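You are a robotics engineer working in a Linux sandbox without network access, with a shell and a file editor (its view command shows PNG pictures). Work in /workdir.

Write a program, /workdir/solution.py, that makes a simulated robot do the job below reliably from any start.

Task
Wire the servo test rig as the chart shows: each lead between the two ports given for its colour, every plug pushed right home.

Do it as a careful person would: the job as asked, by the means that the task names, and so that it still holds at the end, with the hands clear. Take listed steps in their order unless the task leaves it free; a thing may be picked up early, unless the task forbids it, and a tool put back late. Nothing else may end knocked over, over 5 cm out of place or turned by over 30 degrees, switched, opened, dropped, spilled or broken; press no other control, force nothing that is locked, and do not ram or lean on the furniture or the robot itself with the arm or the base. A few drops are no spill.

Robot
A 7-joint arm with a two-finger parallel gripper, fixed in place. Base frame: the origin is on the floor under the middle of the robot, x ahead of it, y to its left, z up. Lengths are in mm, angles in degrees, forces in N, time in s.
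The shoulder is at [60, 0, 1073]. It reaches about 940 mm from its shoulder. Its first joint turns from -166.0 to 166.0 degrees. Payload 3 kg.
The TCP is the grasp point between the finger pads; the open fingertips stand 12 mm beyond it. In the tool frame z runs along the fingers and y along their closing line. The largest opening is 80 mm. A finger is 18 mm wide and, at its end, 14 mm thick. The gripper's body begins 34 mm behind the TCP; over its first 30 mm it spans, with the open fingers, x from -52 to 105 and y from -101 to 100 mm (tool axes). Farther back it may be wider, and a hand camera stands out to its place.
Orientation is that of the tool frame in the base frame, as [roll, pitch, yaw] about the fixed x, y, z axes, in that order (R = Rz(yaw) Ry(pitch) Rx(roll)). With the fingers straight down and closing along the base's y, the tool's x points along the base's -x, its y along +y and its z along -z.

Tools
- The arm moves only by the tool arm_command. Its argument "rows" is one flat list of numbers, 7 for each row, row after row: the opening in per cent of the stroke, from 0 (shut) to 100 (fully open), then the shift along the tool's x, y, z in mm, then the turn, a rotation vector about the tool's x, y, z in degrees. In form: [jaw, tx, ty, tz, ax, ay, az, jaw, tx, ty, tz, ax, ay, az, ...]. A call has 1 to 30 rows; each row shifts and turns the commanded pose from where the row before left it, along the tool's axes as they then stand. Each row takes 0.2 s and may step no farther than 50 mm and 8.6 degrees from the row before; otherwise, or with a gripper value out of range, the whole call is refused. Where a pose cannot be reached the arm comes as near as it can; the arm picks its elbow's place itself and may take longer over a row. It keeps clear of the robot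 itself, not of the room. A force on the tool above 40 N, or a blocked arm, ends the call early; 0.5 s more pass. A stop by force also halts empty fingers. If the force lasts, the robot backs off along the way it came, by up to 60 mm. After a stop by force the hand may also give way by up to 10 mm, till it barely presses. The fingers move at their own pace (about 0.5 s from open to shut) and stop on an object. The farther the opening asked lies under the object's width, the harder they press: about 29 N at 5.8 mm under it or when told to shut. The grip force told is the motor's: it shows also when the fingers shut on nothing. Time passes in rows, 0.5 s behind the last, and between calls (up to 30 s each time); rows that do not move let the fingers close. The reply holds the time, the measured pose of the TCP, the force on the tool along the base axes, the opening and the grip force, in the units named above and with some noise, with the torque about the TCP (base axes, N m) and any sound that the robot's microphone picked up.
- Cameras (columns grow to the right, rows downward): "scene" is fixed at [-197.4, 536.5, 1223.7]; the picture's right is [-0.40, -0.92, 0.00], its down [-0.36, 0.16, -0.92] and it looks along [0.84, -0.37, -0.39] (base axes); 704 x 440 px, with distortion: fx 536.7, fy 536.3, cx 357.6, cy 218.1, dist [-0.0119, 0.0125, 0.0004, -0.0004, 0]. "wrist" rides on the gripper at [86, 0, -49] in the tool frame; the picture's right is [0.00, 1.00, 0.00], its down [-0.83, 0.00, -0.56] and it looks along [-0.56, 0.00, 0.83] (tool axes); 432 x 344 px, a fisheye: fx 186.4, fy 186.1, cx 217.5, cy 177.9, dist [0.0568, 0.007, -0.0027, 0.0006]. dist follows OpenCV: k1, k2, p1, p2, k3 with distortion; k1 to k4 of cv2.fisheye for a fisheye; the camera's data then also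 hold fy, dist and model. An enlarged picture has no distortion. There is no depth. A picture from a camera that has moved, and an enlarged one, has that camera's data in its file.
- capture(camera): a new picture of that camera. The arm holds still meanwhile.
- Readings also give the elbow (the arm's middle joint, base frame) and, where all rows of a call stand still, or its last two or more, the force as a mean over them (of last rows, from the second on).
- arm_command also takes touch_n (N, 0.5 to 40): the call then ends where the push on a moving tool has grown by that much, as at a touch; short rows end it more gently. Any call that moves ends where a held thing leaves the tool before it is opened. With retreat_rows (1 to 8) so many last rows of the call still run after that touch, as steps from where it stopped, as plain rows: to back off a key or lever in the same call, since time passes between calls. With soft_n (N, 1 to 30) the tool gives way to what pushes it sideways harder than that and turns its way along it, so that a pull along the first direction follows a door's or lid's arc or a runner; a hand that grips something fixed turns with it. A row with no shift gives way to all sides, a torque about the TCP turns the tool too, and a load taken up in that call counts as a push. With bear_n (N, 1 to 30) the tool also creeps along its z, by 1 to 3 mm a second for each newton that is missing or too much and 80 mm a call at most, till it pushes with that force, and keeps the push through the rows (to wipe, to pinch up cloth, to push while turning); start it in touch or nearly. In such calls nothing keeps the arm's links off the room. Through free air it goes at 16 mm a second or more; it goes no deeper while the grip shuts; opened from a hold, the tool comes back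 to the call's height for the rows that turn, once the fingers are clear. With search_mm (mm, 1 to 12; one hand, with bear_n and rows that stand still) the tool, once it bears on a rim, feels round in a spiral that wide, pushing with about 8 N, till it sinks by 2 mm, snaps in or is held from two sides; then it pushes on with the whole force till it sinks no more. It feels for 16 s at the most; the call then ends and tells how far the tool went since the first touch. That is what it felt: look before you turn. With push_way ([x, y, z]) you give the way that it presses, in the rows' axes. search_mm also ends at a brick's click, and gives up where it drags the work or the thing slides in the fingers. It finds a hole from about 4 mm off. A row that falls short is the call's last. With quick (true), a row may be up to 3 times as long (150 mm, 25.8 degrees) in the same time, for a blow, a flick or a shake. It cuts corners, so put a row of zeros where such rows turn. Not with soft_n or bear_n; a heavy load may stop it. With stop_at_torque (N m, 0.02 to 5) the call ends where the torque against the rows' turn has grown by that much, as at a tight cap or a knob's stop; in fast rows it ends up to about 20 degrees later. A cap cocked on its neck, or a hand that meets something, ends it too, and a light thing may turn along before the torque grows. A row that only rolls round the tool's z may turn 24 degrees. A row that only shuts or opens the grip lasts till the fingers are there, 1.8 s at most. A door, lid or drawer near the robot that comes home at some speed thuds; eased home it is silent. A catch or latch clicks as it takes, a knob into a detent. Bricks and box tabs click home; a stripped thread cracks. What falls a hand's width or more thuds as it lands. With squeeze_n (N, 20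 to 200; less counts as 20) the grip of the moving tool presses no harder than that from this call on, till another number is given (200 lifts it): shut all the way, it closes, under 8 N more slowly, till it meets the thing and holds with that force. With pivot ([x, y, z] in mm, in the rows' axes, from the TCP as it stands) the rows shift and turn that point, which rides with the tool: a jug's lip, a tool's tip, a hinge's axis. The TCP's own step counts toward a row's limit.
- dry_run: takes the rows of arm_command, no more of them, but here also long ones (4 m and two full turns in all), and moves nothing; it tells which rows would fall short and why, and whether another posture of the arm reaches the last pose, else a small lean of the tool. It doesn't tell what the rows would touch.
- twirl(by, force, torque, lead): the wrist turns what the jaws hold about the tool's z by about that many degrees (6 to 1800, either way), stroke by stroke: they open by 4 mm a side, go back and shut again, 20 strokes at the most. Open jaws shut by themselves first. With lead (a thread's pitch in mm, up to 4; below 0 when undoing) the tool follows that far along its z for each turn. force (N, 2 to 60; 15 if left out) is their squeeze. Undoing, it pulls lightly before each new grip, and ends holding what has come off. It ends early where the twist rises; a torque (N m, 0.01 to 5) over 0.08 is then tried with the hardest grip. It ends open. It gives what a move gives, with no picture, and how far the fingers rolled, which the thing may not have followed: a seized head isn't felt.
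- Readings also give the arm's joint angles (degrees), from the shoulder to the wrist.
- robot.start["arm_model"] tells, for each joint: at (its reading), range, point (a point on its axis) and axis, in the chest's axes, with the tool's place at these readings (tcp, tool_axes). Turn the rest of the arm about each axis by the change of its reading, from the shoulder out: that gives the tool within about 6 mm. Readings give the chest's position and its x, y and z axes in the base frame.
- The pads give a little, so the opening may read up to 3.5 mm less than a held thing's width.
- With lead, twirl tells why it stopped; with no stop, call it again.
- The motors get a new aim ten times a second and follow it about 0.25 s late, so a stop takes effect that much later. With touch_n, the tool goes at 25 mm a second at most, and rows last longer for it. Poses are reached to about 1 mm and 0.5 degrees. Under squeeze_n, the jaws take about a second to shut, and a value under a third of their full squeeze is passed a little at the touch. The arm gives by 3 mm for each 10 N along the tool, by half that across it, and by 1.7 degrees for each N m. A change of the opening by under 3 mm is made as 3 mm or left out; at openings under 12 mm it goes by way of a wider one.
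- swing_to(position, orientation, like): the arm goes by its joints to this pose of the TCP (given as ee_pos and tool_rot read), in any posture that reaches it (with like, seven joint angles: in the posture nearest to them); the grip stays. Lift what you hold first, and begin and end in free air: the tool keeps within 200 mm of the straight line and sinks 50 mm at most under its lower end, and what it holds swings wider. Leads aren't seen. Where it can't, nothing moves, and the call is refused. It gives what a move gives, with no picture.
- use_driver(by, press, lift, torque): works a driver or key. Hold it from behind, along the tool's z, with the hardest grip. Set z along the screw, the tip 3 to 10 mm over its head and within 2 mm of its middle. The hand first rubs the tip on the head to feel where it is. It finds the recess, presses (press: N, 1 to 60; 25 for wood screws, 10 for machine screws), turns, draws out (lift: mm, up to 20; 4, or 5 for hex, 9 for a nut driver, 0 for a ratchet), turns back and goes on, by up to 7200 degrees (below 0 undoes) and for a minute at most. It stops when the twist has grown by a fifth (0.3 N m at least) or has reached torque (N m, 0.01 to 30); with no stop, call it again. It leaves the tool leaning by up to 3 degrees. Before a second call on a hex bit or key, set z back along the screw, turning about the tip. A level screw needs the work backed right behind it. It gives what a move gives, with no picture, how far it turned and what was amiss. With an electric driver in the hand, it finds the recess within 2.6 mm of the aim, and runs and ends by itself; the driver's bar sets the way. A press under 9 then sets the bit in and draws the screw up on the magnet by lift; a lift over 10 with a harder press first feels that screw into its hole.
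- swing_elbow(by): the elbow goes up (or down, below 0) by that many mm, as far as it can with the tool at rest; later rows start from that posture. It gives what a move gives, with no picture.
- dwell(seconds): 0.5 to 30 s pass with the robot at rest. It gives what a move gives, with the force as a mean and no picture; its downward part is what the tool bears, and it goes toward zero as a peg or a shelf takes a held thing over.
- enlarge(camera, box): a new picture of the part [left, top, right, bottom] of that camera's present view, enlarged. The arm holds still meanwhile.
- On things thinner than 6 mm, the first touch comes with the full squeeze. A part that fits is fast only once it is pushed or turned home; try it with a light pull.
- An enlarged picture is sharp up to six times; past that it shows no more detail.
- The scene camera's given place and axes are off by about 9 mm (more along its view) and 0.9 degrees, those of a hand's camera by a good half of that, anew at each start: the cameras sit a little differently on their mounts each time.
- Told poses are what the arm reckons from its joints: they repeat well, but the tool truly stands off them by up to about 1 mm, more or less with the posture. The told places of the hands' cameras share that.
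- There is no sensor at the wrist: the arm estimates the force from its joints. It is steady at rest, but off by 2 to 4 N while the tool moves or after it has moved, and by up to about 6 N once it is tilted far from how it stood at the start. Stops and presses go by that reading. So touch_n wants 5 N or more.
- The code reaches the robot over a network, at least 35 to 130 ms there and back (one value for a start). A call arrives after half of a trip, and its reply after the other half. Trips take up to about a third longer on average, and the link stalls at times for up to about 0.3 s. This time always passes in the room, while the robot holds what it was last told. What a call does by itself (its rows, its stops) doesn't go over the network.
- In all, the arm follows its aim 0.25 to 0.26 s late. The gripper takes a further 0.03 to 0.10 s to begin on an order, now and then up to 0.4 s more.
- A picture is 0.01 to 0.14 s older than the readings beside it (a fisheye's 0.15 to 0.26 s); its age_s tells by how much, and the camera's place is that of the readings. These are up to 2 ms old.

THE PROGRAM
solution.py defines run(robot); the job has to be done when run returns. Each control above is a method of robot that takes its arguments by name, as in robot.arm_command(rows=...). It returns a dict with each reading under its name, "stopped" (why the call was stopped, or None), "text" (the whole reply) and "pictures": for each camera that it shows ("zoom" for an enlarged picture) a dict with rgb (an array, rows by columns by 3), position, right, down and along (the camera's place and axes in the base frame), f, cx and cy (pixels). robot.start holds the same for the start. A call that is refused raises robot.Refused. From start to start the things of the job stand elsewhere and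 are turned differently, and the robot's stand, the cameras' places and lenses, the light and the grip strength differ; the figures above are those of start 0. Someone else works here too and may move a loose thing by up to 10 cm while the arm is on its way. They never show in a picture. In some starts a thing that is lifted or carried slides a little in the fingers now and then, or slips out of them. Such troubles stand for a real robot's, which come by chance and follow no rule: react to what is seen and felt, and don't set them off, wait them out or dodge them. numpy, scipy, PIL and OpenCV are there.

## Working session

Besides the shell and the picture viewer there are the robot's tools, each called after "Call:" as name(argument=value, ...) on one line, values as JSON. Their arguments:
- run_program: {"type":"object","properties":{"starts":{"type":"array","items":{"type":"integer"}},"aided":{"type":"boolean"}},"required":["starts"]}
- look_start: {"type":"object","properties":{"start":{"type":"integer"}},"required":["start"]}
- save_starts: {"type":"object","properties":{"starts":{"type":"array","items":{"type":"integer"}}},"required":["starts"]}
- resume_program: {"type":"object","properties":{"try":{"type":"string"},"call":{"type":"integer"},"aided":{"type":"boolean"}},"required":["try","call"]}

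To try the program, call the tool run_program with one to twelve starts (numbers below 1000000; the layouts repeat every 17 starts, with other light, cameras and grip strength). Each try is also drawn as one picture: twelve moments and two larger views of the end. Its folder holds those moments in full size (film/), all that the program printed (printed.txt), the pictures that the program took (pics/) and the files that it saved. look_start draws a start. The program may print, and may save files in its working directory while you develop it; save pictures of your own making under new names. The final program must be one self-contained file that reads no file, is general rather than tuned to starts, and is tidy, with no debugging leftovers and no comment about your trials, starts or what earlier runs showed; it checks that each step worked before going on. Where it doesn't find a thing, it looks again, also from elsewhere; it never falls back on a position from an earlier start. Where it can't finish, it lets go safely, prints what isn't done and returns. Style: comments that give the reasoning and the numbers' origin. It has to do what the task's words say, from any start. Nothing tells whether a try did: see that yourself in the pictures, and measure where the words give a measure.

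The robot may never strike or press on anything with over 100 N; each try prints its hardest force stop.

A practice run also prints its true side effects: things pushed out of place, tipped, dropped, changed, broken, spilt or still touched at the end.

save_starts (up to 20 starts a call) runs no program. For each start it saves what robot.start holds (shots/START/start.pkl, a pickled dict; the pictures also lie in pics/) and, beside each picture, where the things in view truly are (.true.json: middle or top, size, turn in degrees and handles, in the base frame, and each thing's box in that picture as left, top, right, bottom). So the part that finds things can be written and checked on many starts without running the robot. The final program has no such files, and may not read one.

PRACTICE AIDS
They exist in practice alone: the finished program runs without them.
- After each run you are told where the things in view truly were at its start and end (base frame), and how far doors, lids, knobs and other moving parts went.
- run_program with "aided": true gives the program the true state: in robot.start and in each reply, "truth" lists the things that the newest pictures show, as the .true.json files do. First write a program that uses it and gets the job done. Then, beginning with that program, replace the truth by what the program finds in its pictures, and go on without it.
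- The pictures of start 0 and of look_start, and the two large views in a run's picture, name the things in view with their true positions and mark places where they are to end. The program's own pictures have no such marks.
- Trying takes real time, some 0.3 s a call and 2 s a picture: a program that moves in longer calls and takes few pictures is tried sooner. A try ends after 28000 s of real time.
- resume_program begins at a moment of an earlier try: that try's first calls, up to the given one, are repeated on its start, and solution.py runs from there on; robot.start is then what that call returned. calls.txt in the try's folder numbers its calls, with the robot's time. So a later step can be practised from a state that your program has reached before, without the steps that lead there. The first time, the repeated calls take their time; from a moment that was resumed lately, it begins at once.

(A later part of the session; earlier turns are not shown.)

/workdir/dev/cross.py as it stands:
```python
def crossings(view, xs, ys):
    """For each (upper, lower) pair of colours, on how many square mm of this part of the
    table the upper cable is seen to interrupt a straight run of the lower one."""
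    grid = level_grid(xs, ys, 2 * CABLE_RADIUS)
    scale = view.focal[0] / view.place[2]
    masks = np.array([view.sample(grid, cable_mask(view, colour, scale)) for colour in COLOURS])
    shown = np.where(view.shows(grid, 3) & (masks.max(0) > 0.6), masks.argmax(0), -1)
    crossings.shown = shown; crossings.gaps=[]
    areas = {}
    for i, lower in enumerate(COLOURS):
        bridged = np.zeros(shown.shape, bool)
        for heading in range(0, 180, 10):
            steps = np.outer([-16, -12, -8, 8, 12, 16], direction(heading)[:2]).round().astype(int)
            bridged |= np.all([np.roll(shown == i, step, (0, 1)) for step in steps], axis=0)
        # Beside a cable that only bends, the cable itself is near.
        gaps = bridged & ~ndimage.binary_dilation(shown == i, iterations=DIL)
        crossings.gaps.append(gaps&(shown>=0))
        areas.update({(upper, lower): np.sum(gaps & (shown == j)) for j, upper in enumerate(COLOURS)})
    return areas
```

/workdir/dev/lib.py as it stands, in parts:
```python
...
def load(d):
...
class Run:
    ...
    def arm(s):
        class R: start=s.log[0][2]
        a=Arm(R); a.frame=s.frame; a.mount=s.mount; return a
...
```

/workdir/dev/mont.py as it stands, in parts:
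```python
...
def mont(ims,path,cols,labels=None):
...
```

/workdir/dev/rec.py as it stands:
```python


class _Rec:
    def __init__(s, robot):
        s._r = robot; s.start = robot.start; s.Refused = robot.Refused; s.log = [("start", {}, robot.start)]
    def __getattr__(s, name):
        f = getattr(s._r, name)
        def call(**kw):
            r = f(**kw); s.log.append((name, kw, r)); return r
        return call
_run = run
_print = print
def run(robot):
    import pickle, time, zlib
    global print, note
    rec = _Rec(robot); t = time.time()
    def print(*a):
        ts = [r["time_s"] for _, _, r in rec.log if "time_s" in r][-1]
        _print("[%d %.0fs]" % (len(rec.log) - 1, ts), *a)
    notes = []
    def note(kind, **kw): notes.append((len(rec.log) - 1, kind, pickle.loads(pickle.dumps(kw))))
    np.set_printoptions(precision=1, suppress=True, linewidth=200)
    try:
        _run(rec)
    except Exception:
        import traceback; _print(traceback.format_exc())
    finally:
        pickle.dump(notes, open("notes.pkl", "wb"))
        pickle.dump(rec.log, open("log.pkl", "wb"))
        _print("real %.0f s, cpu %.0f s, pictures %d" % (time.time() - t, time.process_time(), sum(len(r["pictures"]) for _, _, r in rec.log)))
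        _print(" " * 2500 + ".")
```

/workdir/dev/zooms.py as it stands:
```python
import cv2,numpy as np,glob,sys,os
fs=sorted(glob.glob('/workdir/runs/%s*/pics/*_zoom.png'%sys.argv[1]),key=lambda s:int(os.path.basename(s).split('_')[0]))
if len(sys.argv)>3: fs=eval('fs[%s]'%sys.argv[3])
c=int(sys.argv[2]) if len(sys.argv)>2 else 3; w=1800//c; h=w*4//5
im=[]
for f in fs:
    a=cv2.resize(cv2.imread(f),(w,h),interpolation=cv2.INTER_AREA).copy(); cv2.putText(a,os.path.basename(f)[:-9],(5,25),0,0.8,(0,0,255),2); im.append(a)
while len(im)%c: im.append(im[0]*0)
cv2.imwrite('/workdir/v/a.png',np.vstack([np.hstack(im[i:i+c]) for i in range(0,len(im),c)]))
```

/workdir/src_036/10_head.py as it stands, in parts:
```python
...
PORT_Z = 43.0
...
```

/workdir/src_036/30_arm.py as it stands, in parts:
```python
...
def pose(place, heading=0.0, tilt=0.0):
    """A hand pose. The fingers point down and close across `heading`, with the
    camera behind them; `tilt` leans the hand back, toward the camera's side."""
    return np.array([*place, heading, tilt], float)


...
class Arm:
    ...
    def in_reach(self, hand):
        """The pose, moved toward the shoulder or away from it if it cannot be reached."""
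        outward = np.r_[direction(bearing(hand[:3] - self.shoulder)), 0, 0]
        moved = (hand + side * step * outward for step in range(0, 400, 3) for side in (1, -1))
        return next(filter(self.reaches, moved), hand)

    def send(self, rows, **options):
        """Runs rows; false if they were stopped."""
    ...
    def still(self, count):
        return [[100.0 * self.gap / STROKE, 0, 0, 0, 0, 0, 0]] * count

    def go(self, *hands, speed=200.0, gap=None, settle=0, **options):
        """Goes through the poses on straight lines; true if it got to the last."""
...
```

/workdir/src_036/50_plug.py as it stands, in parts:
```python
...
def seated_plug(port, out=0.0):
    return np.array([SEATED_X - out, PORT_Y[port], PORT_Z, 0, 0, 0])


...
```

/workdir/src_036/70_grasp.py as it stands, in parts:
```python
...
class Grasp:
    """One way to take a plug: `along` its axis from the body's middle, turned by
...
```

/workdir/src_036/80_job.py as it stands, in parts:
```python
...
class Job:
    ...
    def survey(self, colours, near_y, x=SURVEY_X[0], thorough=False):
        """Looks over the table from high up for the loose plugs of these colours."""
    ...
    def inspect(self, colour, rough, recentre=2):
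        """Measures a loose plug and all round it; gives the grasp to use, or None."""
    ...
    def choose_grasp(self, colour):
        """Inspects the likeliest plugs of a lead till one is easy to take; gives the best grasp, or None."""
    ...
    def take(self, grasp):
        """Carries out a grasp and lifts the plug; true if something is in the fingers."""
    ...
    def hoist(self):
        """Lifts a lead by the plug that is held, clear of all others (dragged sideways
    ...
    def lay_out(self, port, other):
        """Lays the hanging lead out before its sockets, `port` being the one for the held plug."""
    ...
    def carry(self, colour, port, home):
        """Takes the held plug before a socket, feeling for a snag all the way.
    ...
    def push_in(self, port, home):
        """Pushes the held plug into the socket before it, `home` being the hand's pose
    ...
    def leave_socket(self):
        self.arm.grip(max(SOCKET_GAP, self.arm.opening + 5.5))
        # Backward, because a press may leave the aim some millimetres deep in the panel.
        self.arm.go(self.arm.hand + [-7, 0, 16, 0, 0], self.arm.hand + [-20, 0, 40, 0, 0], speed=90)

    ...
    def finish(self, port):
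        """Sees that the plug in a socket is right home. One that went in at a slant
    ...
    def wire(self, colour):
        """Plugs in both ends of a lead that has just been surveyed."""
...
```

```bash
cd /workdir; cut -c1-150 runs/038*/printed.txt | head -12; python3 dev/zooms.py 038 4 -8:
```

```text
[0 0s] resumed 036_start51015 361 {0, 1, 2, 3, 4, 5, 7, 8, 9, 10}
[0 0s] [-96.7 195.2 523.9   2.6   3.4]
[2 941s] 300 True [-48.8  98.9 301. ] [ 0.6 -0.3 -0.8] 0.0 None
[5 947s] 400 True [-48.7  99.7 401. ] [-0.3  0.1 -1.5] 0.0 None
[8 950s] 430 True [-49.   99.5 431. ] [-1.2  0.  -1.4] 0.0 None
[10 952s] 450 True [-49.2  99.5 450.5] [ 0.  -0.7 -1.1] 0.0 None
[13 955s] 470 True [-49.4  99.5 470.7] [-0.  -0.9 -2. ] 0.0 None
[16 957s] 490 True [-49.5  99.5 490.8] [ 0.  -0.7 -2.6] 0.0 None
[19 960s] 510 True [-49.   99.8 510.6] [-0.5 -0.6 -1.6] 0.0 None
[22 963s] 540 True [-49.2  99.2 540.9] [ 0.1 -0.  -2.5] 0.0 None
[25 966s] 580 True [-49.4 100.2 581. ] [-0.3  0.2 -1.2] 0.0 None
real 19 s, cpu 1 s, pictures 9
```

View /workdir/v/a.png

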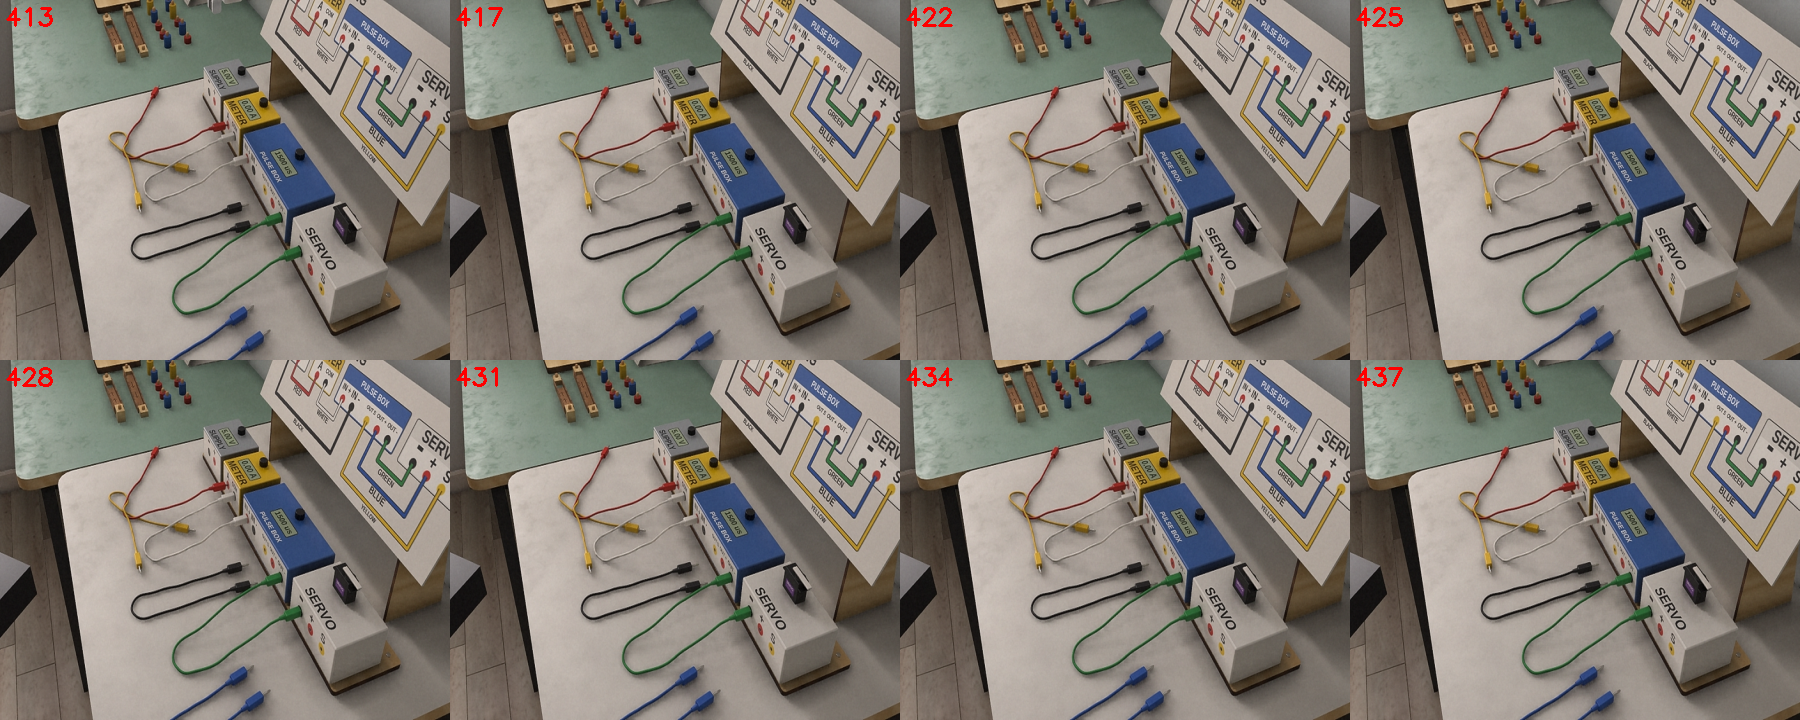

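```bash
cd /workdir; python3 dev/resume.py '
def side():
    arm.robot.enlarge(camera="scene",box=[250,110,510,370])
job.lay_out(2,1)
home=Grasp(seated_plug(2),-4,0,0,PORT_Z-4.4).hand
job.carry("red",2,home); job.push_in(2,home); job.leave_socket(); job.finish(2)
for c,y in (("red",230),("black",0)):
    job.survey([c],y); job.wire(c)
plain=job.hoist
def hoist():
    side()
    if plain():
        side(); return True
    y=arm.hand[1]
    for limit in (10,15,20,25):
        ok=arm.go(pose([-50,y,HOIST_Z+40]),speed=100,touch_n=limit); arm.send(arm.still(3))
        print("FIRM",limit,ok,arm.place,arm.force,arm.opening,arm.reply.get("heard")); side()
        if ok: break
        arm.go(pose([-50,y,300]))
    raise GiveUp()
job.hoist=hoist
job.survey(["yellow"],100); side()
try: job.wire("yellow")
except GiveUp: pass
' 036_start51015
```

```text
(no output)
```

Call:
resume_program(try="036_start51015", call=191)

```text
start 51015: the program ran to its end; ended at 836 s after 129 calls; force stops 0; side effects: rig yellow lead b is still touched; picture: runs/039_start51015/film.png
truly, at the start (base frame, mm): green test lead middle [239.0, 517.0, 742.0]; green test plug middle [330.0, 614.0, 746.0], turned -53.0 degrees; green test plug middle [358.0, 578.0, 746.0], turned -53.0 degrees; red test lead middle [367.0, 356.0, 744.0]; red test plug middle [357.0, 486.0, 746.0], turned -6.0 degrees; red test plug middle [403.0, 481.0, 746.0], turned -6.0 degrees; yellow test lead middle [392.0, 325.0, 744.0]; yellow test plug middle [470.0, 435.0, 746.0], turned -43.0 degrees; yellow test plug middle [501.0, 401.0, 746.0], turned -45.0 degrees; black test lead middle [480.0, 282.0, 742.0]; black test plug middle [560.0, 385.0, 746.0], turned -48.0 degrees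; black test plug middle [591.0, 351.0, 746.0], turned -48.0 degrees; white test lead middle [505.0, 219.0, 742.0]; white test plug middle [602.0, 310.0, 746.0], turned -57.0 degrees; white test plug middle [628.0, 271.0, 746.0], turned -57.0 degrees; blue test lead middle [594.0, 72.0, 742.0]
truly, at the end (base frame, mm): green test lead middle [592.0, 232.0, 759.0]; green test plug middle [652.0, 353.0, 783.0], turned -45.0 degrees; green test plug middle [704.0, 301.0, 783.0], turned -45.0 degrees; red test lead middle [379.0, 476.0, 808.0]; red test plug middle [401.0, 603.0, 783.0], turned -44.0 degrees; red test plug middle [464.0, 540.0, 783.0], turned -45.0 degrees; yellow test lead middle [373.0, 431.0, 878.0]; yellow test plug middle [286.0, 327.0, 749.0], turned 149.0 degrees; yellow test plug middle [456.0, 505.0, 1037.0], turned -45.0 degrees; black test lead middle [398.0, 465.0, 804.0]; black test plug middle [374.0, 630.0, 783.0], turned -45.0 degrees; black test plug middle [565.0, 439.0, 783.0], turned -46.0 degrees; white test lead middle [423.0, 429.0, 786.0]; white test plug middle [491.0, 513.0, 783.0], turned -45.0 degrees; white test plug middle [541.0, 463.0, 783.0], turned 127.0 degrees; blue test lead middle [594.0, 72.0, 742.0]
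                                                                                                                                                                                                                                                                                                                                                                                                                                                                                                                                                                                                                                                                                                                                                                                                                                                                                                                                                                                                                                                                                                                                                                                                                                                                                                                                                                                                                                                                                                                                                                                                                                                                                                                                                                                                                                                                                                                                                                                                                                                                                                                                                                                                                                                                                                                                                                                                                                                                                                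                                                                                                  .
```

```bash
cd /workdir; sed -n '/survey yellow/,$p' runs/039*/printed.txt | cut -c1-130 | grep -v close | head -30; cd dev; cat > scenes.py <<'E'
from lib import *
log=pickle.load(open(glob.glob('/workdir/runs/'+sys.argv[1]+'*/log.pkl')[0],'rb'))
I=[i for i,(n,kw,r) in enumerate(log) if n=='enlarge' and kw['camera']=='scene']
mont([log[i][2]['pictures']['zoom']['rgb'] for i in I],'/workdir/v/a.png',4,I)
E
python3 scenes.py 039
```

```text
[82 679s] survey yellow [(array([-227.,   38.,  -94.]), 0.82), (array([-121.,   91.,  -29.]), 0.72), (array([-216.,  172.,   93.])
[83 679s] ===== yellow [6, 11]
[89 685s] grasp 2 -25 [-227.   35.   17. -119.    0.] cost 4.1   True
[95 695s] grasp -4 0 [-125.   92.   14.  -29.    0.] cost 2.2 SWEEP  True
[101 705s] grasp -17 -12 [-215.  171.   17.   87.    5.] cost 10.3  back 38 False
[106 719s] down [0.8 0.3 0.2] [0.3 0.3 0.1] None
[107 720s] shut 11.2 31.0 [0.2 0.2 0.1]
[108 724s] lifted True 11.2 [ 0.1  0.8 -2.3]
[110 739s] hoist failed [-134.8   99.4  434.6] [ 2.3  0.  -8.1] 11.2 stopped in row 19: the force on the tool changed by as much a
[110 739s] slacken [-134.8   99.4  434.6] [ 2.3  0.  -8.1] 11.2
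[112 769s] hoist failed [-52.7  99.  444.1] [ 0.1  1.3 -4.9] 11.2 stopped in row 20: the force on the tool changed by as much as w
[112 769s] slacken [-52.7  99.  444.1] [ 0.1  1.3 -4.9] 11.2
[115 801s] FIRM 10 False [-53.4 122.8 458.5] [-0.6  0.5 -6.5] 11.2 None
[119 811s] FIRM 15 False [-49.5 122.6 467.6] [ 1.   0.1 -7.2] 11.2 None
[123 823s] FIRM 20 False [-49.1 123.1 480.8] [  1.1   1.4 -11.1] 11.2 None
[127 834s] FIRM 25 False [-49.8 122.5 493. ] [ -0.4   0.3 -15.7] 11.2 None
real 530 s, cpu 29 s, pictures 39
                                                                                                                                  
```

View /workdir/v/a.png

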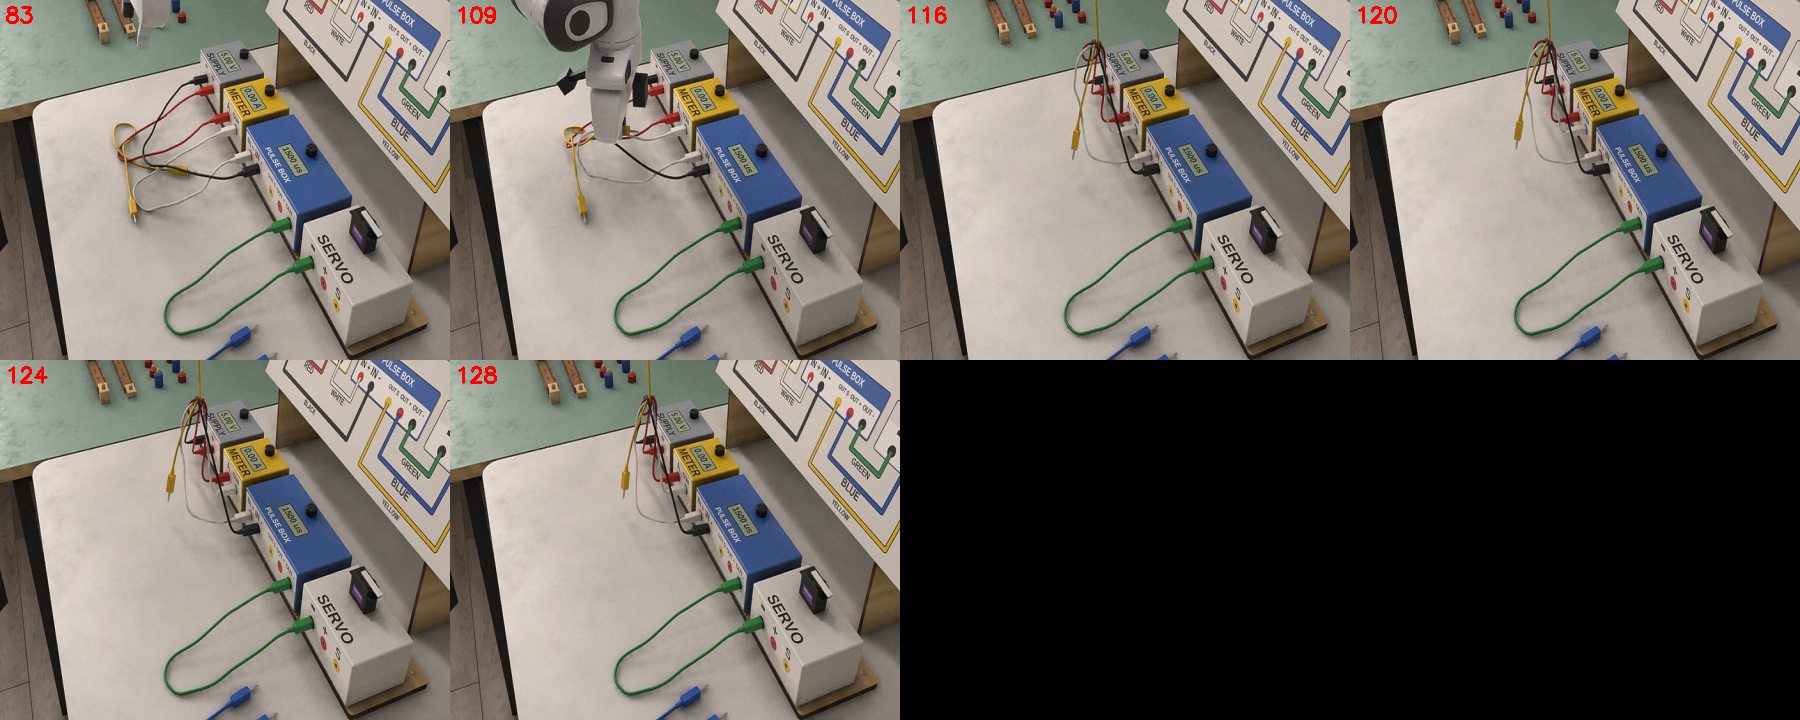

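```bash
cd /workdir
cat > dev/h.sh <<'E'
cd /workdir; python3 dev/resume.py '
g=job.inspect("'$1'",np.array(['$2',6.]))
job.take(g); print("HOIST",job.hoist()); arm.send(arm.still(10))
' ${3:-036_start51015}
E
grep "^\[21 " runs/036_start51015/printed.txt | cut -c1-120 | head -2; sh dev/h.sh red -129,178
```

```text
[21 34s] survey red [(array([-100.,  143.,   38.]), 0.76), (array([-129.,  179.,   40.]), 0.76), (array([-257.,   17., -
[21 34s] survey yellow [(array([-88.,  19.,   0.]), 0.8), (array([-86.,  64.,   3.]), 0.79)]
```

Call:
resume_program(try="036_start51015", call=20)

```text
start 51015: the program ran to its end; ended at 75 s after 13 calls; force stops 0; side effects: rig red lead a is still touched; picture: runs/040_start51015/film.png
truly, at the start (base frame, mm): green test lead middle [239.0, 517.0, 742.0]; green test plug middle [330.0, 614.0, 746.0], turned -53.0 degrees; green test plug middle [358.0, 578.0, 746.0], turned -53.0 degrees; red test lead middle [367.0, 356.0, 744.0]; red test plug middle [357.0, 486.0, 746.0], turned -6.0 degrees; red test plug middle [403.0, 481.0, 746.0], turned -6.0 degrees; yellow test lead middle [392.0, 325.0, 744.0]; yellow test plug middle [470.0, 435.0, 746.0], turned -43.0 degrees; yellow test plug middle [501.0, 401.0, 746.0], turned -45.0 degrees; black test lead middle [480.0, 282.0, 742.0]; black test plug middle [560.0, 385.0, 746.0], turned -48.0 degrees; black test plug middle [591.0, 351.0, 746.0], turned -48.0 degrees; white test lead middle [505.0, 219.0, 742.0]; white test plug middle [602.0, 310.0, 746.0], turned -57.0 degrees; white test plug middle [628.0, 271.0, 746.0], turned -57.0 degrees; blue test lead middle [594.0, 72.0, 742.0]
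truly, at the end (base frame, mm): green test lead middle [239.0, 517.0, 742.0]; green test plug middle [330.0, 614.0, 746.0], turned -53.0 degrees; green test plug middle [358.0, 578.0, 746.0], turned -53.0 degrees; red test lead middle [330.0, 431.0, 1081.0]; red test plug middle [361.0, 470.0, 1272.0], turned -45.0 degrees; red test plug middle [348.0, 427.0, 849.0], turned 133.0 degrees; yellow test lead middle [350.0, 422.0, 887.0]; yellow test plug middle [396.0, 453.0, 765.0], turned 56.0 degrees; yellow test plug middle [384.0, 407.0, 766.0], turned 61.0 degrees; black test lead middle [480.0, 282.0, 742.0]; black test plug middle [560.0, 385.0, 746.0], turned -48.0 degrees; black test plug middle [591.0, 351.0, 746.0], turned -48.0 degrees; white test lead middle [505.0, 219.0, 742.0]; white test plug middle [602.0, 310.0, 746.0], turned -57.0 degrees; white test plug middle [628.0, 271.0, 746.0], turned -57.0 degrees; blue test lead middle [594.0, 72.0, 742.0]
                                                                                                                                                                                                                                                                                                                                                                                                                                                                                                                                                                                                                                                                                                                                                                                                                                                                                                                                                                                                                                                                                                                                                                                                                                                                                                                                                                                                                                                                      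                                                                                                                                                                                                                                                                                                                                                                                                                                                                                                                                                                                                                                                                                                                                                                                                                                                                                                                                                                                                                                                                                                                            .
```

```bash
cd /workdir; sh dev/h.sh yellow -87,64
```

```text
(no output)
```

Call:
resume_program(try="036_start51015", call=20)

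```text
start 51015: the program ran to its end; ended at 75 s after 13 calls; force stops 0; side effects: rig yellow lead a is still touched; picture: runs/041_start51015/film.png
truly, at the start (base frame, mm): green test lead middle [239.0, 517.0, 742.0]; green test plug middle [330.0, 614.0, 746.0], turned -53.0 degrees; green test plug middle [358.0, 578.0, 746.0], turned -53.0 degrees; red test lead middle [367.0, 356.0, 744.0]; red test plug middle [357.0, 486.0, 746.0], turned -6.0 degrees; red test plug middle [403.0, 481.0, 746.0], turned -6.0 degrees; yellow test lead middle [392.0, 325.0, 744.0]; yellow test plug middle [470.0, 435.0, 746.0], turned -43.0 degrees; yellow test plug middle [501.0, 401.0, 746.0], turned -45.0 degrees; black test lead middle [480.0, 282.0, 742.0]; black test plug middle [560.0, 385.0, 746.0], turned -48.0 degrees; black test plug middle [591.0, 351.0, 746.0], turned -48.0 degrees; white test lead middle [505.0, 219.0, 742.0]; white test plug middle [602.0, 310.0, 746.0], turned -57.0 degrees; white test plug middle [628.0, 271.0, 746.0], turned -57.0 degrees; blue test lead middle [594.0, 72.0, 742.0]
truly, at the end (base frame, mm): green test lead middle [239.0, 517.0, 742.0]; green test plug middle [330.0, 614.0, 746.0], turned -53.0 degrees; green test plug middle [358.0, 578.0, 746.0], turned -53.0 degrees; red test lead middle [416.0, 382.0, 983.0]; red test plug middle [384.0, 375.0, 867.0], turned 13.0 degrees; red test plug middle [432.0, 401.0, 843.0], turned 14.0 degrees; yellow test lead middle [431.0, 385.0, 1090.0]; yellow test plug middle [461.0, 425.0, 1272.0], turned -45.0 degrees; yellow test plug middle [441.0, 387.0, 872.0], turned -32.0 degrees; black test lead middle [480.0, 282.0, 742.0]; black test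 plug middle [560.0, 385.0, 746.0], turned -48.0 degrees; black test plug middle [591.0, 351.0, 746.0], turned -48.0 degrees; white test lead middle [505.0, 219.0, 742.0]; white test plug middle [602.0, 310.0, 746.0], turned -57.0 degrees; white test plug middle [628.0, 271.0, 746.0], turned -57.0 degrees; blue test lead middle [594.0, 72.0, 742.0]
                                                                                                                                                                                                                                                                                                                                                                                                                                                                                                                                                                                                                                                                                                                                                                                                                                                                                                                                                                                                                                                                                                                                                                                                                                                                                                                                                                                                                                                                                                                                                                                                                                                                                                                                                                                                                                                                                                                                                                                                                                                                                                                                 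                                                                                                                                                                                                                                                                                                                                                                                                                                                                 .
```

```bash
cd /workdir; sh dev/h.sh yellow -90,19
```

```text
(no output)
```

Call:
resume_program(try="036_start51015", call=20)

```text
start 51015: the program ran to its end; ended at 74 s after 13 calls; force stops 0; side effects: rig yellow lead b is still touched; picture: runs/042_start51015/film.png
truly, at the start (base frame, mm): green test lead middle [239.0, 517.0, 742.0]; green test plug middle [330.0, 614.0, 746.0], turned -53.0 degrees; green test plug middle [358.0, 578.0, 746.0], turned -53.0 degrees; red test lead middle [367.0, 356.0, 744.0]; red test plug middle [357.0, 486.0, 746.0], turned -6.0 degrees; red test plug middle [403.0, 481.0, 746.0], turned -6.0 degrees; yellow test lead middle [392.0, 325.0, 744.0]; yellow test plug middle [470.0, 435.0, 746.0], turned -43.0 degrees; yellow test plug middle [501.0, 401.0, 746.0], turned -45.0 degrees; black test lead middle [480.0, 282.0, 742.0]; black test plug middle [560.0, 385.0, 746.0], turned -48.0 degrees; black test plug middle [591.0, 351.0, 746.0], turned -48.0 degrees; white test lead middle [505.0, 219.0, 742.0]; white test plug middle [602.0, 310.0, 746.0], turned -57.0 degrees; white test plug middle [628.0, 271.0, 746.0], turned -57.0 degrees; blue test lead middle [594.0, 72.0, 742.0]
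truly, at the end (base frame, mm): green test lead middle [239.0, 517.0, 742.0]; green test plug middle [330.0, 614.0, 746.0], turned -53.0 degrees; green test plug middle [358.0, 578.0, 746.0], turned -53.0 degrees; red test lead middle [444.0, 304.0, 747.0]; red test plug middle [397.0, 416.0, 747.0], turned -145.0 degrees; red test plug middle [443.0, 432.0, 746.0], turned 172.0 degrees; yellow test lead middle [446.0, 342.0, 1082.0]; yellow test plug middle [433.0, 356.0, 848.0], turned 122.0 degrees; yellow test plug middle [493.0, 392.0, 1272.0], turned -45.0 degrees; black test lead middle [480.0, 282.0, 742.0]; black test plug middle [560.0, 385.0, 746.0], turned -48.0 degrees; black test plug middle [591.0, 351.0, 746.0], turned -48.0 degrees; white test lead middle [505.0, 219.0, 742.0]; white test plug middle [602.0, 310.0, 746.0], turned -57.0 degrees; white test plug middle [628.0, 271.0, 746.0], turned -57.0 degrees; blue test lead middle [594.0, 72.0, 742.0]
                                                                                                                                                                                                                                                                                                                                                                                                                                                                                                                                                                                                                                                                                                                                                                                                                                                                                                                                                                                                                                                                                                                                                                                                                                                                                                                                                                                                                                                                   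                                                                                                                                                                                                                                                                                                                                                                                                                                                                                                                                                                                                                                                                                                                                                                                                                                                                                                                                                                                                                                                                                                                               .
```

```bash
cd /workdir
python3 dev/resume.py '
def state(tag):
    arm.send(arm.still(8))
    r=arm.robot.capture(camera="scene")
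    print(tag,arm.opening,[(t["name"][0]+t["name"][-4],arm.frame.inward(t["centre"]).round().tolist()) for t in r["truth"] if t["name"].startswith("yellow")])
top=pose([-150,131,540]); arm.go(top); state("start")
for z in (350,250,150,150):
    arm.go(pose([-150,131,z]),top,speed=100); state("dunk %d"%z)
for ax,amp in ((1,30),(2,30),(1,48),(2,48)):
    rows=np.zeros((16,7)); rows[:,ax]=amp*np.array([-1,1]*8); arm.send(list(rows)); state("side %d %d"%(ax,amp))
rows=np.zeros((24,7)); rows[:,6]=23*np.array([1,1,1,-1,-1,-1]*4); arm.send(list(rows)); state("spin")
for amp in (80,110,145):
    arm.send([[0,0,0,s*amp,0,0,0] for s in (-1,1)*6],quick=True); print(arm.reply["stopped"],arm.reply.get("heard")); state("quick %d"%amp)
' 036_start51015
```

```text
(no output)
```

Call:
resume_program(try="036_start51015", call=191, aided=true)

```text
start 51015: the program ran to its end; ended at 583 s after 41 calls; force stops 0; side effects: rig red lead b is still touched; picture: runs/043_start51015/film.png
truly, at the start (base frame, mm): green test lead middle [239.0, 517.0, 742.0]; green test plug middle [330.0, 614.0, 746.0], turned -53.0 degrees; green test plug middle [358.0, 578.0, 746.0], turned -53.0 degrees; red test lead middle [367.0, 356.0, 744.0]; red test plug middle [357.0, 486.0, 746.0], turned -6.0 degrees; red test plug middle [403.0, 481.0, 746.0], turned -6.0 degrees; yellow test lead middle [392.0, 325.0, 744.0]; yellow test plug middle [470.0, 435.0, 746.0], turned -43.0 degrees; yellow test plug middle [501.0, 401.0, 746.0], turned -45.0 degrees; black test lead middle [480.0, 282.0, 742.0]; black test plug middle [560.0, 385.0, 746.0], turned -48.0 degrees; black test plug middle [591.0, 351.0, 746.0], turned -48.0 degrees; white test lead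 middle [505.0, 219.0, 742.0]; white test plug middle [602.0, 310.0, 746.0], turned -57.0 degrees; white test plug middle [628.0, 271.0, 746.0], turned -57.0 degrees; blue test lead middle [594.0, 72.0, 742.0]
truly, at the end (base frame, mm): green test lead middle [592.0, 232.0, 759.0]; green test plug middle [652.0, 353.0, 783.0], turned -45.0 degrees; green test plug middle [704.0, 301.0, 783.0], turned -45.0 degrees; red test lead middle [339.0, 421.0, 1084.0]; red test plug middle [331.0, 469.0, 867.0], turned 105.0 degrees; red test plug middle [380.0, 440.0, 1272.0], turned -45.0 degrees; yellow test lead middle [338.0, 400.0, 1013.0]; yellow test plug middle [323.0, 355.0, 921.0], turned -136.0 degrees; yellow test plug middle [370.0, 372.0, 900.0], turned -59.0 degrees; black test lead middle [481.0, 282.0, 742.0]; black test plug middle [560.0, 385.0, 746.0], turned -48.0 degrees; black test plug middle [591.0, 352.0, 746.0], turned -51.0 degrees; white test lead middle [433.0, 396.0, 763.0]; white test plug middle [491.0, 514.0, 783.0], turned -45.0 degrees; white test plug middle [541.0, 463.0, 783.0], turned 51.0 degrees; blue test lead middle [594.0, 72.0, 742.0]
                                                                                                                                                                                                                                                                                                                                                                                                                                                                                                                                                                                                                                                                                                                                                                                                                                                                                                                                                                                                                                                                                                                                                                                                                                                 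                                                                                                                                                                                                                                                                                                                                                                                                                                                                                                                                                                                                                                                                                                                                                                                                                                                                                                                                                                                                                                                                                                                                                                                                                                                                                                                                                 .
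```

```bash
cd /workdir; cut -c1-170 runs/043*/printed.txt | head -22
```

```text
[0 0s] resumed 036_start51015 191 {8, 9, 3, 4}
[3 479s] start 11.2 [('yl', [-201.0, 124.0, 296.0]), ('yp', [-219.0, 78.0, 203.0]), ('yp', [-178.0, 96.0, 170.0])]
[6 486s] dunk 350 11.2 [('yl', [-204.0, 122.0, 295.0]), ('yp', [-221.0, 74.0, 204.0]), ('yp', [-180.0, 97.0, 168.0])]
[9 495s] dunk 250 11.2 [('yl', [-205.0, 128.0, 296.0]), ('yp', [-227.0, 82.0, 203.0]), ('yp', [-185.0, 101.0, 168.0])]
[13 506s] dunk 150 11.2 [('yl', [-202.0, 135.0, 296.0]), ('yp', [-236.0, 90.0, 204.0]), ('yp', [-184.0, 98.0, 182.0])]
[17 518s] dunk 150 11.2 [('yl', [-203.0, 137.0, 293.0]), ('yp', [-245.0, 100.0, 202.0]), ('yp', [-196.0, 96.0, 180.0])]
[20 524s] side 1 30 11.2 [('yl', [-202.0, 132.0, 291.0]), ('yp', [-241.0, 92.0, 201.0]), ('yp', [-189.0, 89.0, 179.0])]
[23 530s] side 2 30 11.2 [('yl', [-205.0, 129.0, 292.0]), ('yp', [-246.0, 88.0, 202.0]), ('yp', [-194.0, 86.0, 180.0])]
[26 536s] side 1 48 11.2 [('yl', [-208.0, 131.0, 288.0]), ('yp', [-243.0, 90.0, 195.0]), ('yp', [-193.0, 90.0, 175.0])]
[29 542s] side 2 48 11.2 [('yl', [-205.0, 129.0, 288.0]), ('yp', [-240.0, 86.0, 196.0]), ('yp', [-187.0, 86.0, 175.0])]
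[32 550s] spin 11.2 [('yl', [-202.0, 136.0, 287.0]), ('yp', [-239.0, 99.0, 193.0]), ('yp', [-186.0, 95.0, 173.0])]
[33 553s] None None
[35 555s] quick 80 11.2 [('yl', [-205.0, 133.0, 282.0]), ('yp', [-245.0, 97.0, 192.0]), ('yp', [-190.0, 92.0, 168.0])]
[36 561s] None None
[38 564s] quick 110 11.2 [('yl', [-202.0, 132.0, 273.0]), ('yp', [-244.0, 110.0, 181.0]), ('yp', [-199.0, 89.0, 161.0])]
[39 580s] None None
[41 583s] quick 145 11.2 [('yl', [-200.0, 132.0, 273.0]), ('yp', [-242.0, 111.0, 181.0]), ('yp', [-197.0, 90.0, 160.0])]
real 199 s, cpu 1 s, pictures 14
                                                                                                                                                                          
```

```bash
cd /workdir
cat > dev/b.sh <<'E'
cd /workdir; python3 dev/resume.py '
def side():
    arm.robot.enlarge(camera="scene",box=[150,0,650,440])
job.lay_out(2,1)
home=Grasp(seated_plug(2),-4,0,0,PORT_Z-4.4).hand
job.carry("red",2,home); job.push_in(2,home); job.leave_socket(); job.finish(2)
if '$1': job.survey(["red"],230); job.wire("red")
job.survey(["yellow"],100); side()
job.lying["yellow"]=[sorted(job.lying["yellow"][:2],key=lambda f:f[0][0])['$2']]
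job.take(job.choose_grasp("yellow"))
ok=job.hoist(); print("HOIST",ok); side()
if ok:
  for y in (-100,-300):
    print("AWAY",arm.go(arm.in_reach(pose([-200,y,600])),speed=100,touch_n=10),arm.place,arm.force); side()
' 036_start51015
E
sh dev/b.sh 0 0
```

```text
(no output)
```

Call:
resume_program(try="036_start51015", call=191)

```text
start 51015: the program ran to its end; ended at 570 s after 32 calls; force stops 0; side effects: rig yellow lead a is still touched; picture: runs/044_start51015/film.png
truly, at the start (base frame, mm): green test lead middle [239.0, 517.0, 742.0]; green test plug middle [330.0, 614.0, 746.0], turned -53.0 degrees; green test plug middle [358.0, 578.0, 746.0], turned -53.0 degrees; red test lead middle [367.0, 356.0, 744.0]; red test plug middle [357.0, 486.0, 746.0], turned -6.0 degrees; red test plug middle [403.0, 481.0, 746.0], turned -6.0 degrees; yellow test lead middle [392.0, 325.0, 744.0]; yellow test plug middle [470.0, 435.0, 746.0], turned -43.0 degrees; yellow test plug middle [501.0, 401.0, 746.0], turned -45.0 degrees; black test lead middle [480.0, 282.0, 742.0]; black test plug middle [560.0, 385.0, 746.0], turned -48.0 degrees; black test plug middle [591.0, 351.0, 746.0], turned -48.0 degrees; white test lead middle [505.0, 219.0, 742.0]; white test plug middle [602.0, 310.0, 746.0], turned -57.0 degrees; white test plug middle [628.0, 271.0, 746.0], turned -57.0 degrees; blue test lead middle [594.0, 72.0, 742.0]
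truly, at the end (base frame, mm): green test lead middle [592.0, 232.0, 759.0]; green test plug middle [652.0, 353.0, 783.0], turned -45.0 degrees; green test plug middle [704.0, 301.0, 783.0], turned -45.0 degrees; red test lead middle [498.0, 382.0, 769.0]; red test plug middle [412.0, 292.0, 747.0], turned 90.0 degrees; red test plug middle [464.0, 541.0, 783.0], turned -45.0 degrees; yellow test lead middle [588.0, 73.0, 1138.0]; yellow test plug middle [645.0, 98.0, 1331.0], turned -45.0 degrees; yellow test plug middle [579.0, 81.0, 904.0], turned 145.0 degrees; black test lead middle [481.0, 282.0, 742.0]; black test plug middle [560.0, 385.0, 746.0], turned -48.0 degrees; black test plug middle [591.0, 352.0, 746.0], turned -51.0 degrees; white test lead middle [436.0, 394.0, 763.0]; white test plug middle [491.0, 514.0, 783.0], turned -45.0 degrees; white test plug middle [541.0, 463.0, 783.0], turned 50.0 degrees; blue test lead middle [594.0, 72.0, 742.0]
                                                                                                                                                                                                                                                                                                                                                                                                                                                                                                                                                                                                                                                                                                                                                                                                                                                                                                                                                                                                                                                                                                                                                                                                                                                                                                                                                                                                                                                                         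                                                                                                                                                                                                                                                                                                                                                                                                                                                                                                                                                                                                                                                                                                                                                                                                                                                                                                                                                                                                                                                                                                                         .
```

```bash
cd /workdir; sh dev/b.sh 0 1
```

```text
(no output)
```

Call:
resume_program(try="036_start51015", call=191)

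```text
start 51015: the program ran to its end; ended at 589 s after 36 calls; force stops 0; side effects: rig yellow lead b is still touched; picture: runs/045_start51015/film.png
truly, at the start (base frame, mm): green test lead middle [239.0, 517.0, 742.0]; green test plug middle [330.0, 614.0, 746.0], turned -53.0 degrees; green test plug middle [358.0, 578.0, 746.0], turned -53.0 degrees; red test lead middle [367.0, 356.0, 744.0]; red test plug middle [357.0, 486.0, 746.0], turned -6.0 degrees; red test plug middle [403.0, 481.0, 746.0], turned -6.0 degrees; yellow test lead middle [392.0, 325.0, 744.0]; yellow test plug middle [470.0, 435.0, 746.0], turned -43.0 degrees; yellow test plug middle [501.0, 401.0, 746.0], turned -45.0 degrees; black test lead middle [480.0, 282.0, 742.0]; black test plug middle [560.0, 385.0, 746.0], turned -48.0 degrees; black test plug middle [591.0, 351.0, 746.0], turned -48.0 degrees; white test lead middle [505.0, 219.0, 742.0]; white test plug middle [602.0, 310.0, 746.0], turned -57.0 degrees; white test plug middle [628.0, 271.0, 746.0], turned -57.0 degrees; blue test lead middle [594.0, 72.0, 742.0]
truly, at the end (base frame, mm): green test lead middle [592.0, 232.0, 759.0]; green test plug middle [652.0, 353.0, 783.0], turned -45.0 degrees; green test plug middle [704.0, 301.0, 783.0], turned -45.0 degrees; red test lead middle [421.0, 365.0, 771.0]; red test plug middle [440.0, 229.0, 748.0], turned -159.0 degrees; red test plug middle [464.0, 540.0, 783.0], turned -45.0 degrees; yellow test lead middle [611.0, 78.0, 1133.0]; yellow test plug middle [584.0, 101.0, 906.0], turned -96.0 degrees; yellow test plug middle [650.0, 101.0, 1334.0], turned -45.0 degrees; black test lead middle [481.0, 282.0, 742.0]; black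 test plug middle [560.0, 385.0, 746.0], turned -48.0 degrees; black test plug middle [591.0, 352.0, 746.0], turned -51.0 degrees; white test lead middle [415.0, 415.0, 773.0]; white test plug middle [491.0, 513.0, 783.0], turned -45.0 degrees; white test plug middle [541.0, 463.0, 783.0], turned -98.0 degrees; blue test lead middle [594.0, 72.0, 742.0]
                                                                                                                                                                                                                                                                                                                                                                                                                                                                                                                                                                                                                                                                                                                                                                                                                                                                                                                                                                                                                                                                                                                                                                                                                                                                                                                                                                                                                                                                                                                                                                                                                                                                                                                                                                                                                                                                                                                                                                                                                                                                                                                            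                                                                                                                                                                                                                                                                                                                                                                                                                                                                      .
```

```bash
cd /workdir; sh dev/b.sh 1 0
```

```text
(no output)
```

Call:
resume_program(try="036_start51015", call=191)

```text
start 51015: the program ran to its end; ended at 612 s after 54 calls; force stops 0; side effects: rig yellow lead a is still touched; picture: runs/046_start51015/film.png
truly, at the start (base frame, mm): green test lead middle [239.0, 517.0, 742.0]; green test plug middle [330.0, 614.0, 746.0], turned -53.0 degrees; green test plug middle [358.0, 578.0, 746.0], turned -53.0 degrees; red test lead middle [367.0, 356.0, 744.0]; red test plug middle [357.0, 486.0, 746.0], turned -6.0 degrees; red test plug middle [403.0, 481.0, 746.0], turned -6.0 degrees; yellow test lead middle [392.0, 325.0, 744.0]; yellow test plug middle [470.0, 435.0, 746.0], turned -43.0 degrees; yellow test plug middle [501.0, 401.0, 746.0], turned -45.0 degrees; black test lead middle [480.0, 282.0, 742.0]; black test plug middle [560.0, 385.0, 746.0], turned -48.0 degrees; black test plug middle [591.0, 351.0, 746.0], turned -48.0 degrees; white test lead middle [505.0, 219.0, 742.0]; white test plug middle [602.0, 310.0, 746.0], turned -57.0 degrees; white test plug middle [628.0, 271.0, 746.0], turned -57.0 degrees; blue test lead middle [594.0, 72.0, 742.0]
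truly, at the end (base frame, mm): green test lead middle [592.0, 232.0, 759.0]; green test plug middle [652.0, 353.0, 783.0], turned -45.0 degrees; green test plug middle [704.0, 301.0, 783.0], turned -45.0 degrees; red test lead middle [348.0, 479.0, 768.0]; red test plug middle [401.0, 603.0, 783.0], turned -45.0 degrees; red test plug middle [464.0, 541.0, 783.0], turned -45.0 degrees; yellow test lead middle [590.0, 88.0, 1147.0]; yellow test plug middle [648.0, 99.0, 1330.0], turned -45.0 degrees; yellow test plug middle [586.0, 103.0, 940.0], turned -71.0 degrees; black test lead middle [481.0, 282.0, 742.0]; black test plug middle [560.0, 385.0, 746.0], turned -48.0 degrees; black test plug middle [591.0, 352.0, 746.0], turned -51.0 degrees; white test lead middle [430.0, 398.0, 763.0]; white test plug middle [491.0, 514.0, 783.0], turned -45.0 degrees; white test plug middle [541.0, 463.0, 783.0], turned 49.0 degrees; blue test lead middle [594.0, 72.0, 742.0]
                                                                                                                                                                                                                                                                                                                                                                                                                                                                                                                                                                                                                                                                                                                                                                                                                                                                                                                                                                                                                                                                                                                                                                                                                                                                                                                                                                                                                                                                       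                                                                                                                                                                                                                                                                                                                                                                                                                                                                                                                                                                                                                                                                                                                                                                                                                                                                                                                                                                                                                                                                                                                           .
```

```bash
cd /workdir; sh dev/b.sh 1 1
```

```text
(no output)
```

Call:
resume_program(try="036_start51015", call=191)

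```text
start 51015: the program ran to its end; ended at 654 s after 55 calls; force stops 0; side effects: rig yellow lead b is still touched; picture: runs/047_start51015/film.png
truly, at the start (base frame, mm): green test lead middle [239.0, 517.0, 742.0]; green test plug middle [330.0, 614.0, 746.0], turned -53.0 degrees; green test plug middle [358.0, 578.0, 746.0], turned -53.0 degrees; red test lead middle [367.0, 356.0, 744.0]; red test plug middle [357.0, 486.0, 746.0], turned -6.0 degrees; red test plug middle [403.0, 481.0, 746.0], turned -6.0 degrees; yellow test lead middle [392.0, 325.0, 744.0]; yellow test plug middle [470.0, 435.0, 746.0], turned -43.0 degrees; yellow test plug middle [501.0, 401.0, 746.0], turned -45.0 degrees; black test lead middle [480.0, 282.0, 742.0]; black test plug middle [560.0, 385.0, 746.0], turned -48.0 degrees; black test plug middle [591.0, 351.0, 746.0], turned -48.0 degrees; white test lead middle [505.0, 219.0, 742.0]; white test plug middle [602.0, 310.0, 746.0], turned -57.0 degrees; white test plug middle [628.0, 271.0, 746.0], turned -57.0 degrees; blue test lead middle [594.0, 72.0, 742.0]
truly, at the end (base frame, mm): green test lead middle [592.0, 232.0, 759.0]; green test plug middle [652.0, 353.0, 783.0], turned -45.0 degrees; green test plug middle [704.0, 301.0, 783.0], turned -45.0 degrees; red test lead middle [347.0, 487.0, 778.0]; red test plug middle [401.0, 603.0, 783.0], turned -45.0 degrees; red test plug middle [464.0, 541.0, 783.0], turned -45.0 degrees; yellow test lead middle [341.0, 423.0, 757.0]; yellow test plug middle [362.0, 349.0, 746.0], turned -100.0 degrees; yellow test plug middle [433.0, 506.0, 821.0], turned -46.0 degrees; black test lead middle [481.0, 282.0, 742.0]; black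 test plug middle [560.0, 385.0, 746.0], turned -48.0 degrees; black test plug middle [591.0, 352.0, 746.0], turned -51.0 degrees; white test lead middle [414.0, 417.0, 766.0]; white test plug middle [491.0, 514.0, 783.0], turned -45.0 degrees; white test plug middle [541.0, 463.0, 783.0], turned 157.0 degrees; blue test lead middle [594.0, 72.0, 742.0]
                                                                                                                                                                                                                                                                                                                                                                                                                                                                                                                                                                                                                                                                                                                                                                                                                                                                                                                                                                                                                                                                                                                                                                                                                                                                                                                                                                                                                                                                                                                                                                                                                                                                                                                                                                                                                                                                                                                                                                                                                                                                                                                            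                                                                                                                                                                                                                                                                                                                                                                                                                                                                      .
```

```bash
cd /workdir; for n in 044 045 046 047; do echo $n; sed -n '/survey yellow/,$p' runs/$n*/printed.txt | cut -c1-110 | grep "grasp\|HOIST\|AWAY\|failed\|Error"; done; cd dev; python3 - <<'E'
from lib import *
ims=[];lab=[]
for n in ('044','045','046','047'):
    log=pickle.load(open(glob.glob('/workdir/runs/'+n+'*/log.pkl')[0],'rb'))
    a=[r['pictures']['zoom']['rgb'] for m,kw,r in log if m=='enlarge' and kw['camera']=='scene']; a+=[a[0]*0]*(4-len(a)); ims+=a; lab+=[n]*4
mont(ims,'/workdir/v/a.png',4,lab)
E
```

```text
044
[21 521s] grasp -1 0 [-240.   51.   14.  -96.    0.] cost 0.2   True
[27 554s] HOIST True
[29 561s] AWAY True [-200.4  -98.9  600.5] [ 0.4  0.7 -1.7]
[31 570s] AWAY True [-200.5 -299.   600.9] [ 1.3  1.6 -0.8]
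045
[21 522s] grasp -4 0 [-125.  101.   14.  -40.    0.] cost 2.1 SWEEP back 42 True
[29 544s] hoist failed [-164.7  133.9  170.7] [ 5.3 -2.  -5.6] 11.0 stopped in row 6: the force on the tool ch
[31 569s] HOIST True
[33 580s] AWAY True [-199.4  -99.9  602.3] [ 1.6 -0.1 -1.5]
[35 589s] AWAY True [-197.5 -300.2  601.7] [-0.5  0.5 -0.6]
046
[42 563s] grasp -4 0 [-236.   42.   14. -100.    0.] cost 0.0   True
[49 597s] HOIST True
[51 604s] AWAY True [-200.4 -100.   601.2] [-0.1  0.1 -1.8]
[53 612s] AWAY True [-200.2 -299.9  600.4] [ 0.2  0.2 -0.7]
047
[43 573s] grasp -4 0 [-127.   92.   14.  -29.    0.] cost 2.0 SWEEP  True
[51 605s] hoist failed [-136.4   98.4  454.3] [ 2.   0.8 -6.5] 11.2 stopped in row 20: the force on the tool c
[53 637s] hoist failed [-51.1 111.5 483.7] [-0.5  1.6 -5.8] 11.2 stopped in row 22: the force on the tool chan
[54 653s] HOIST False
```

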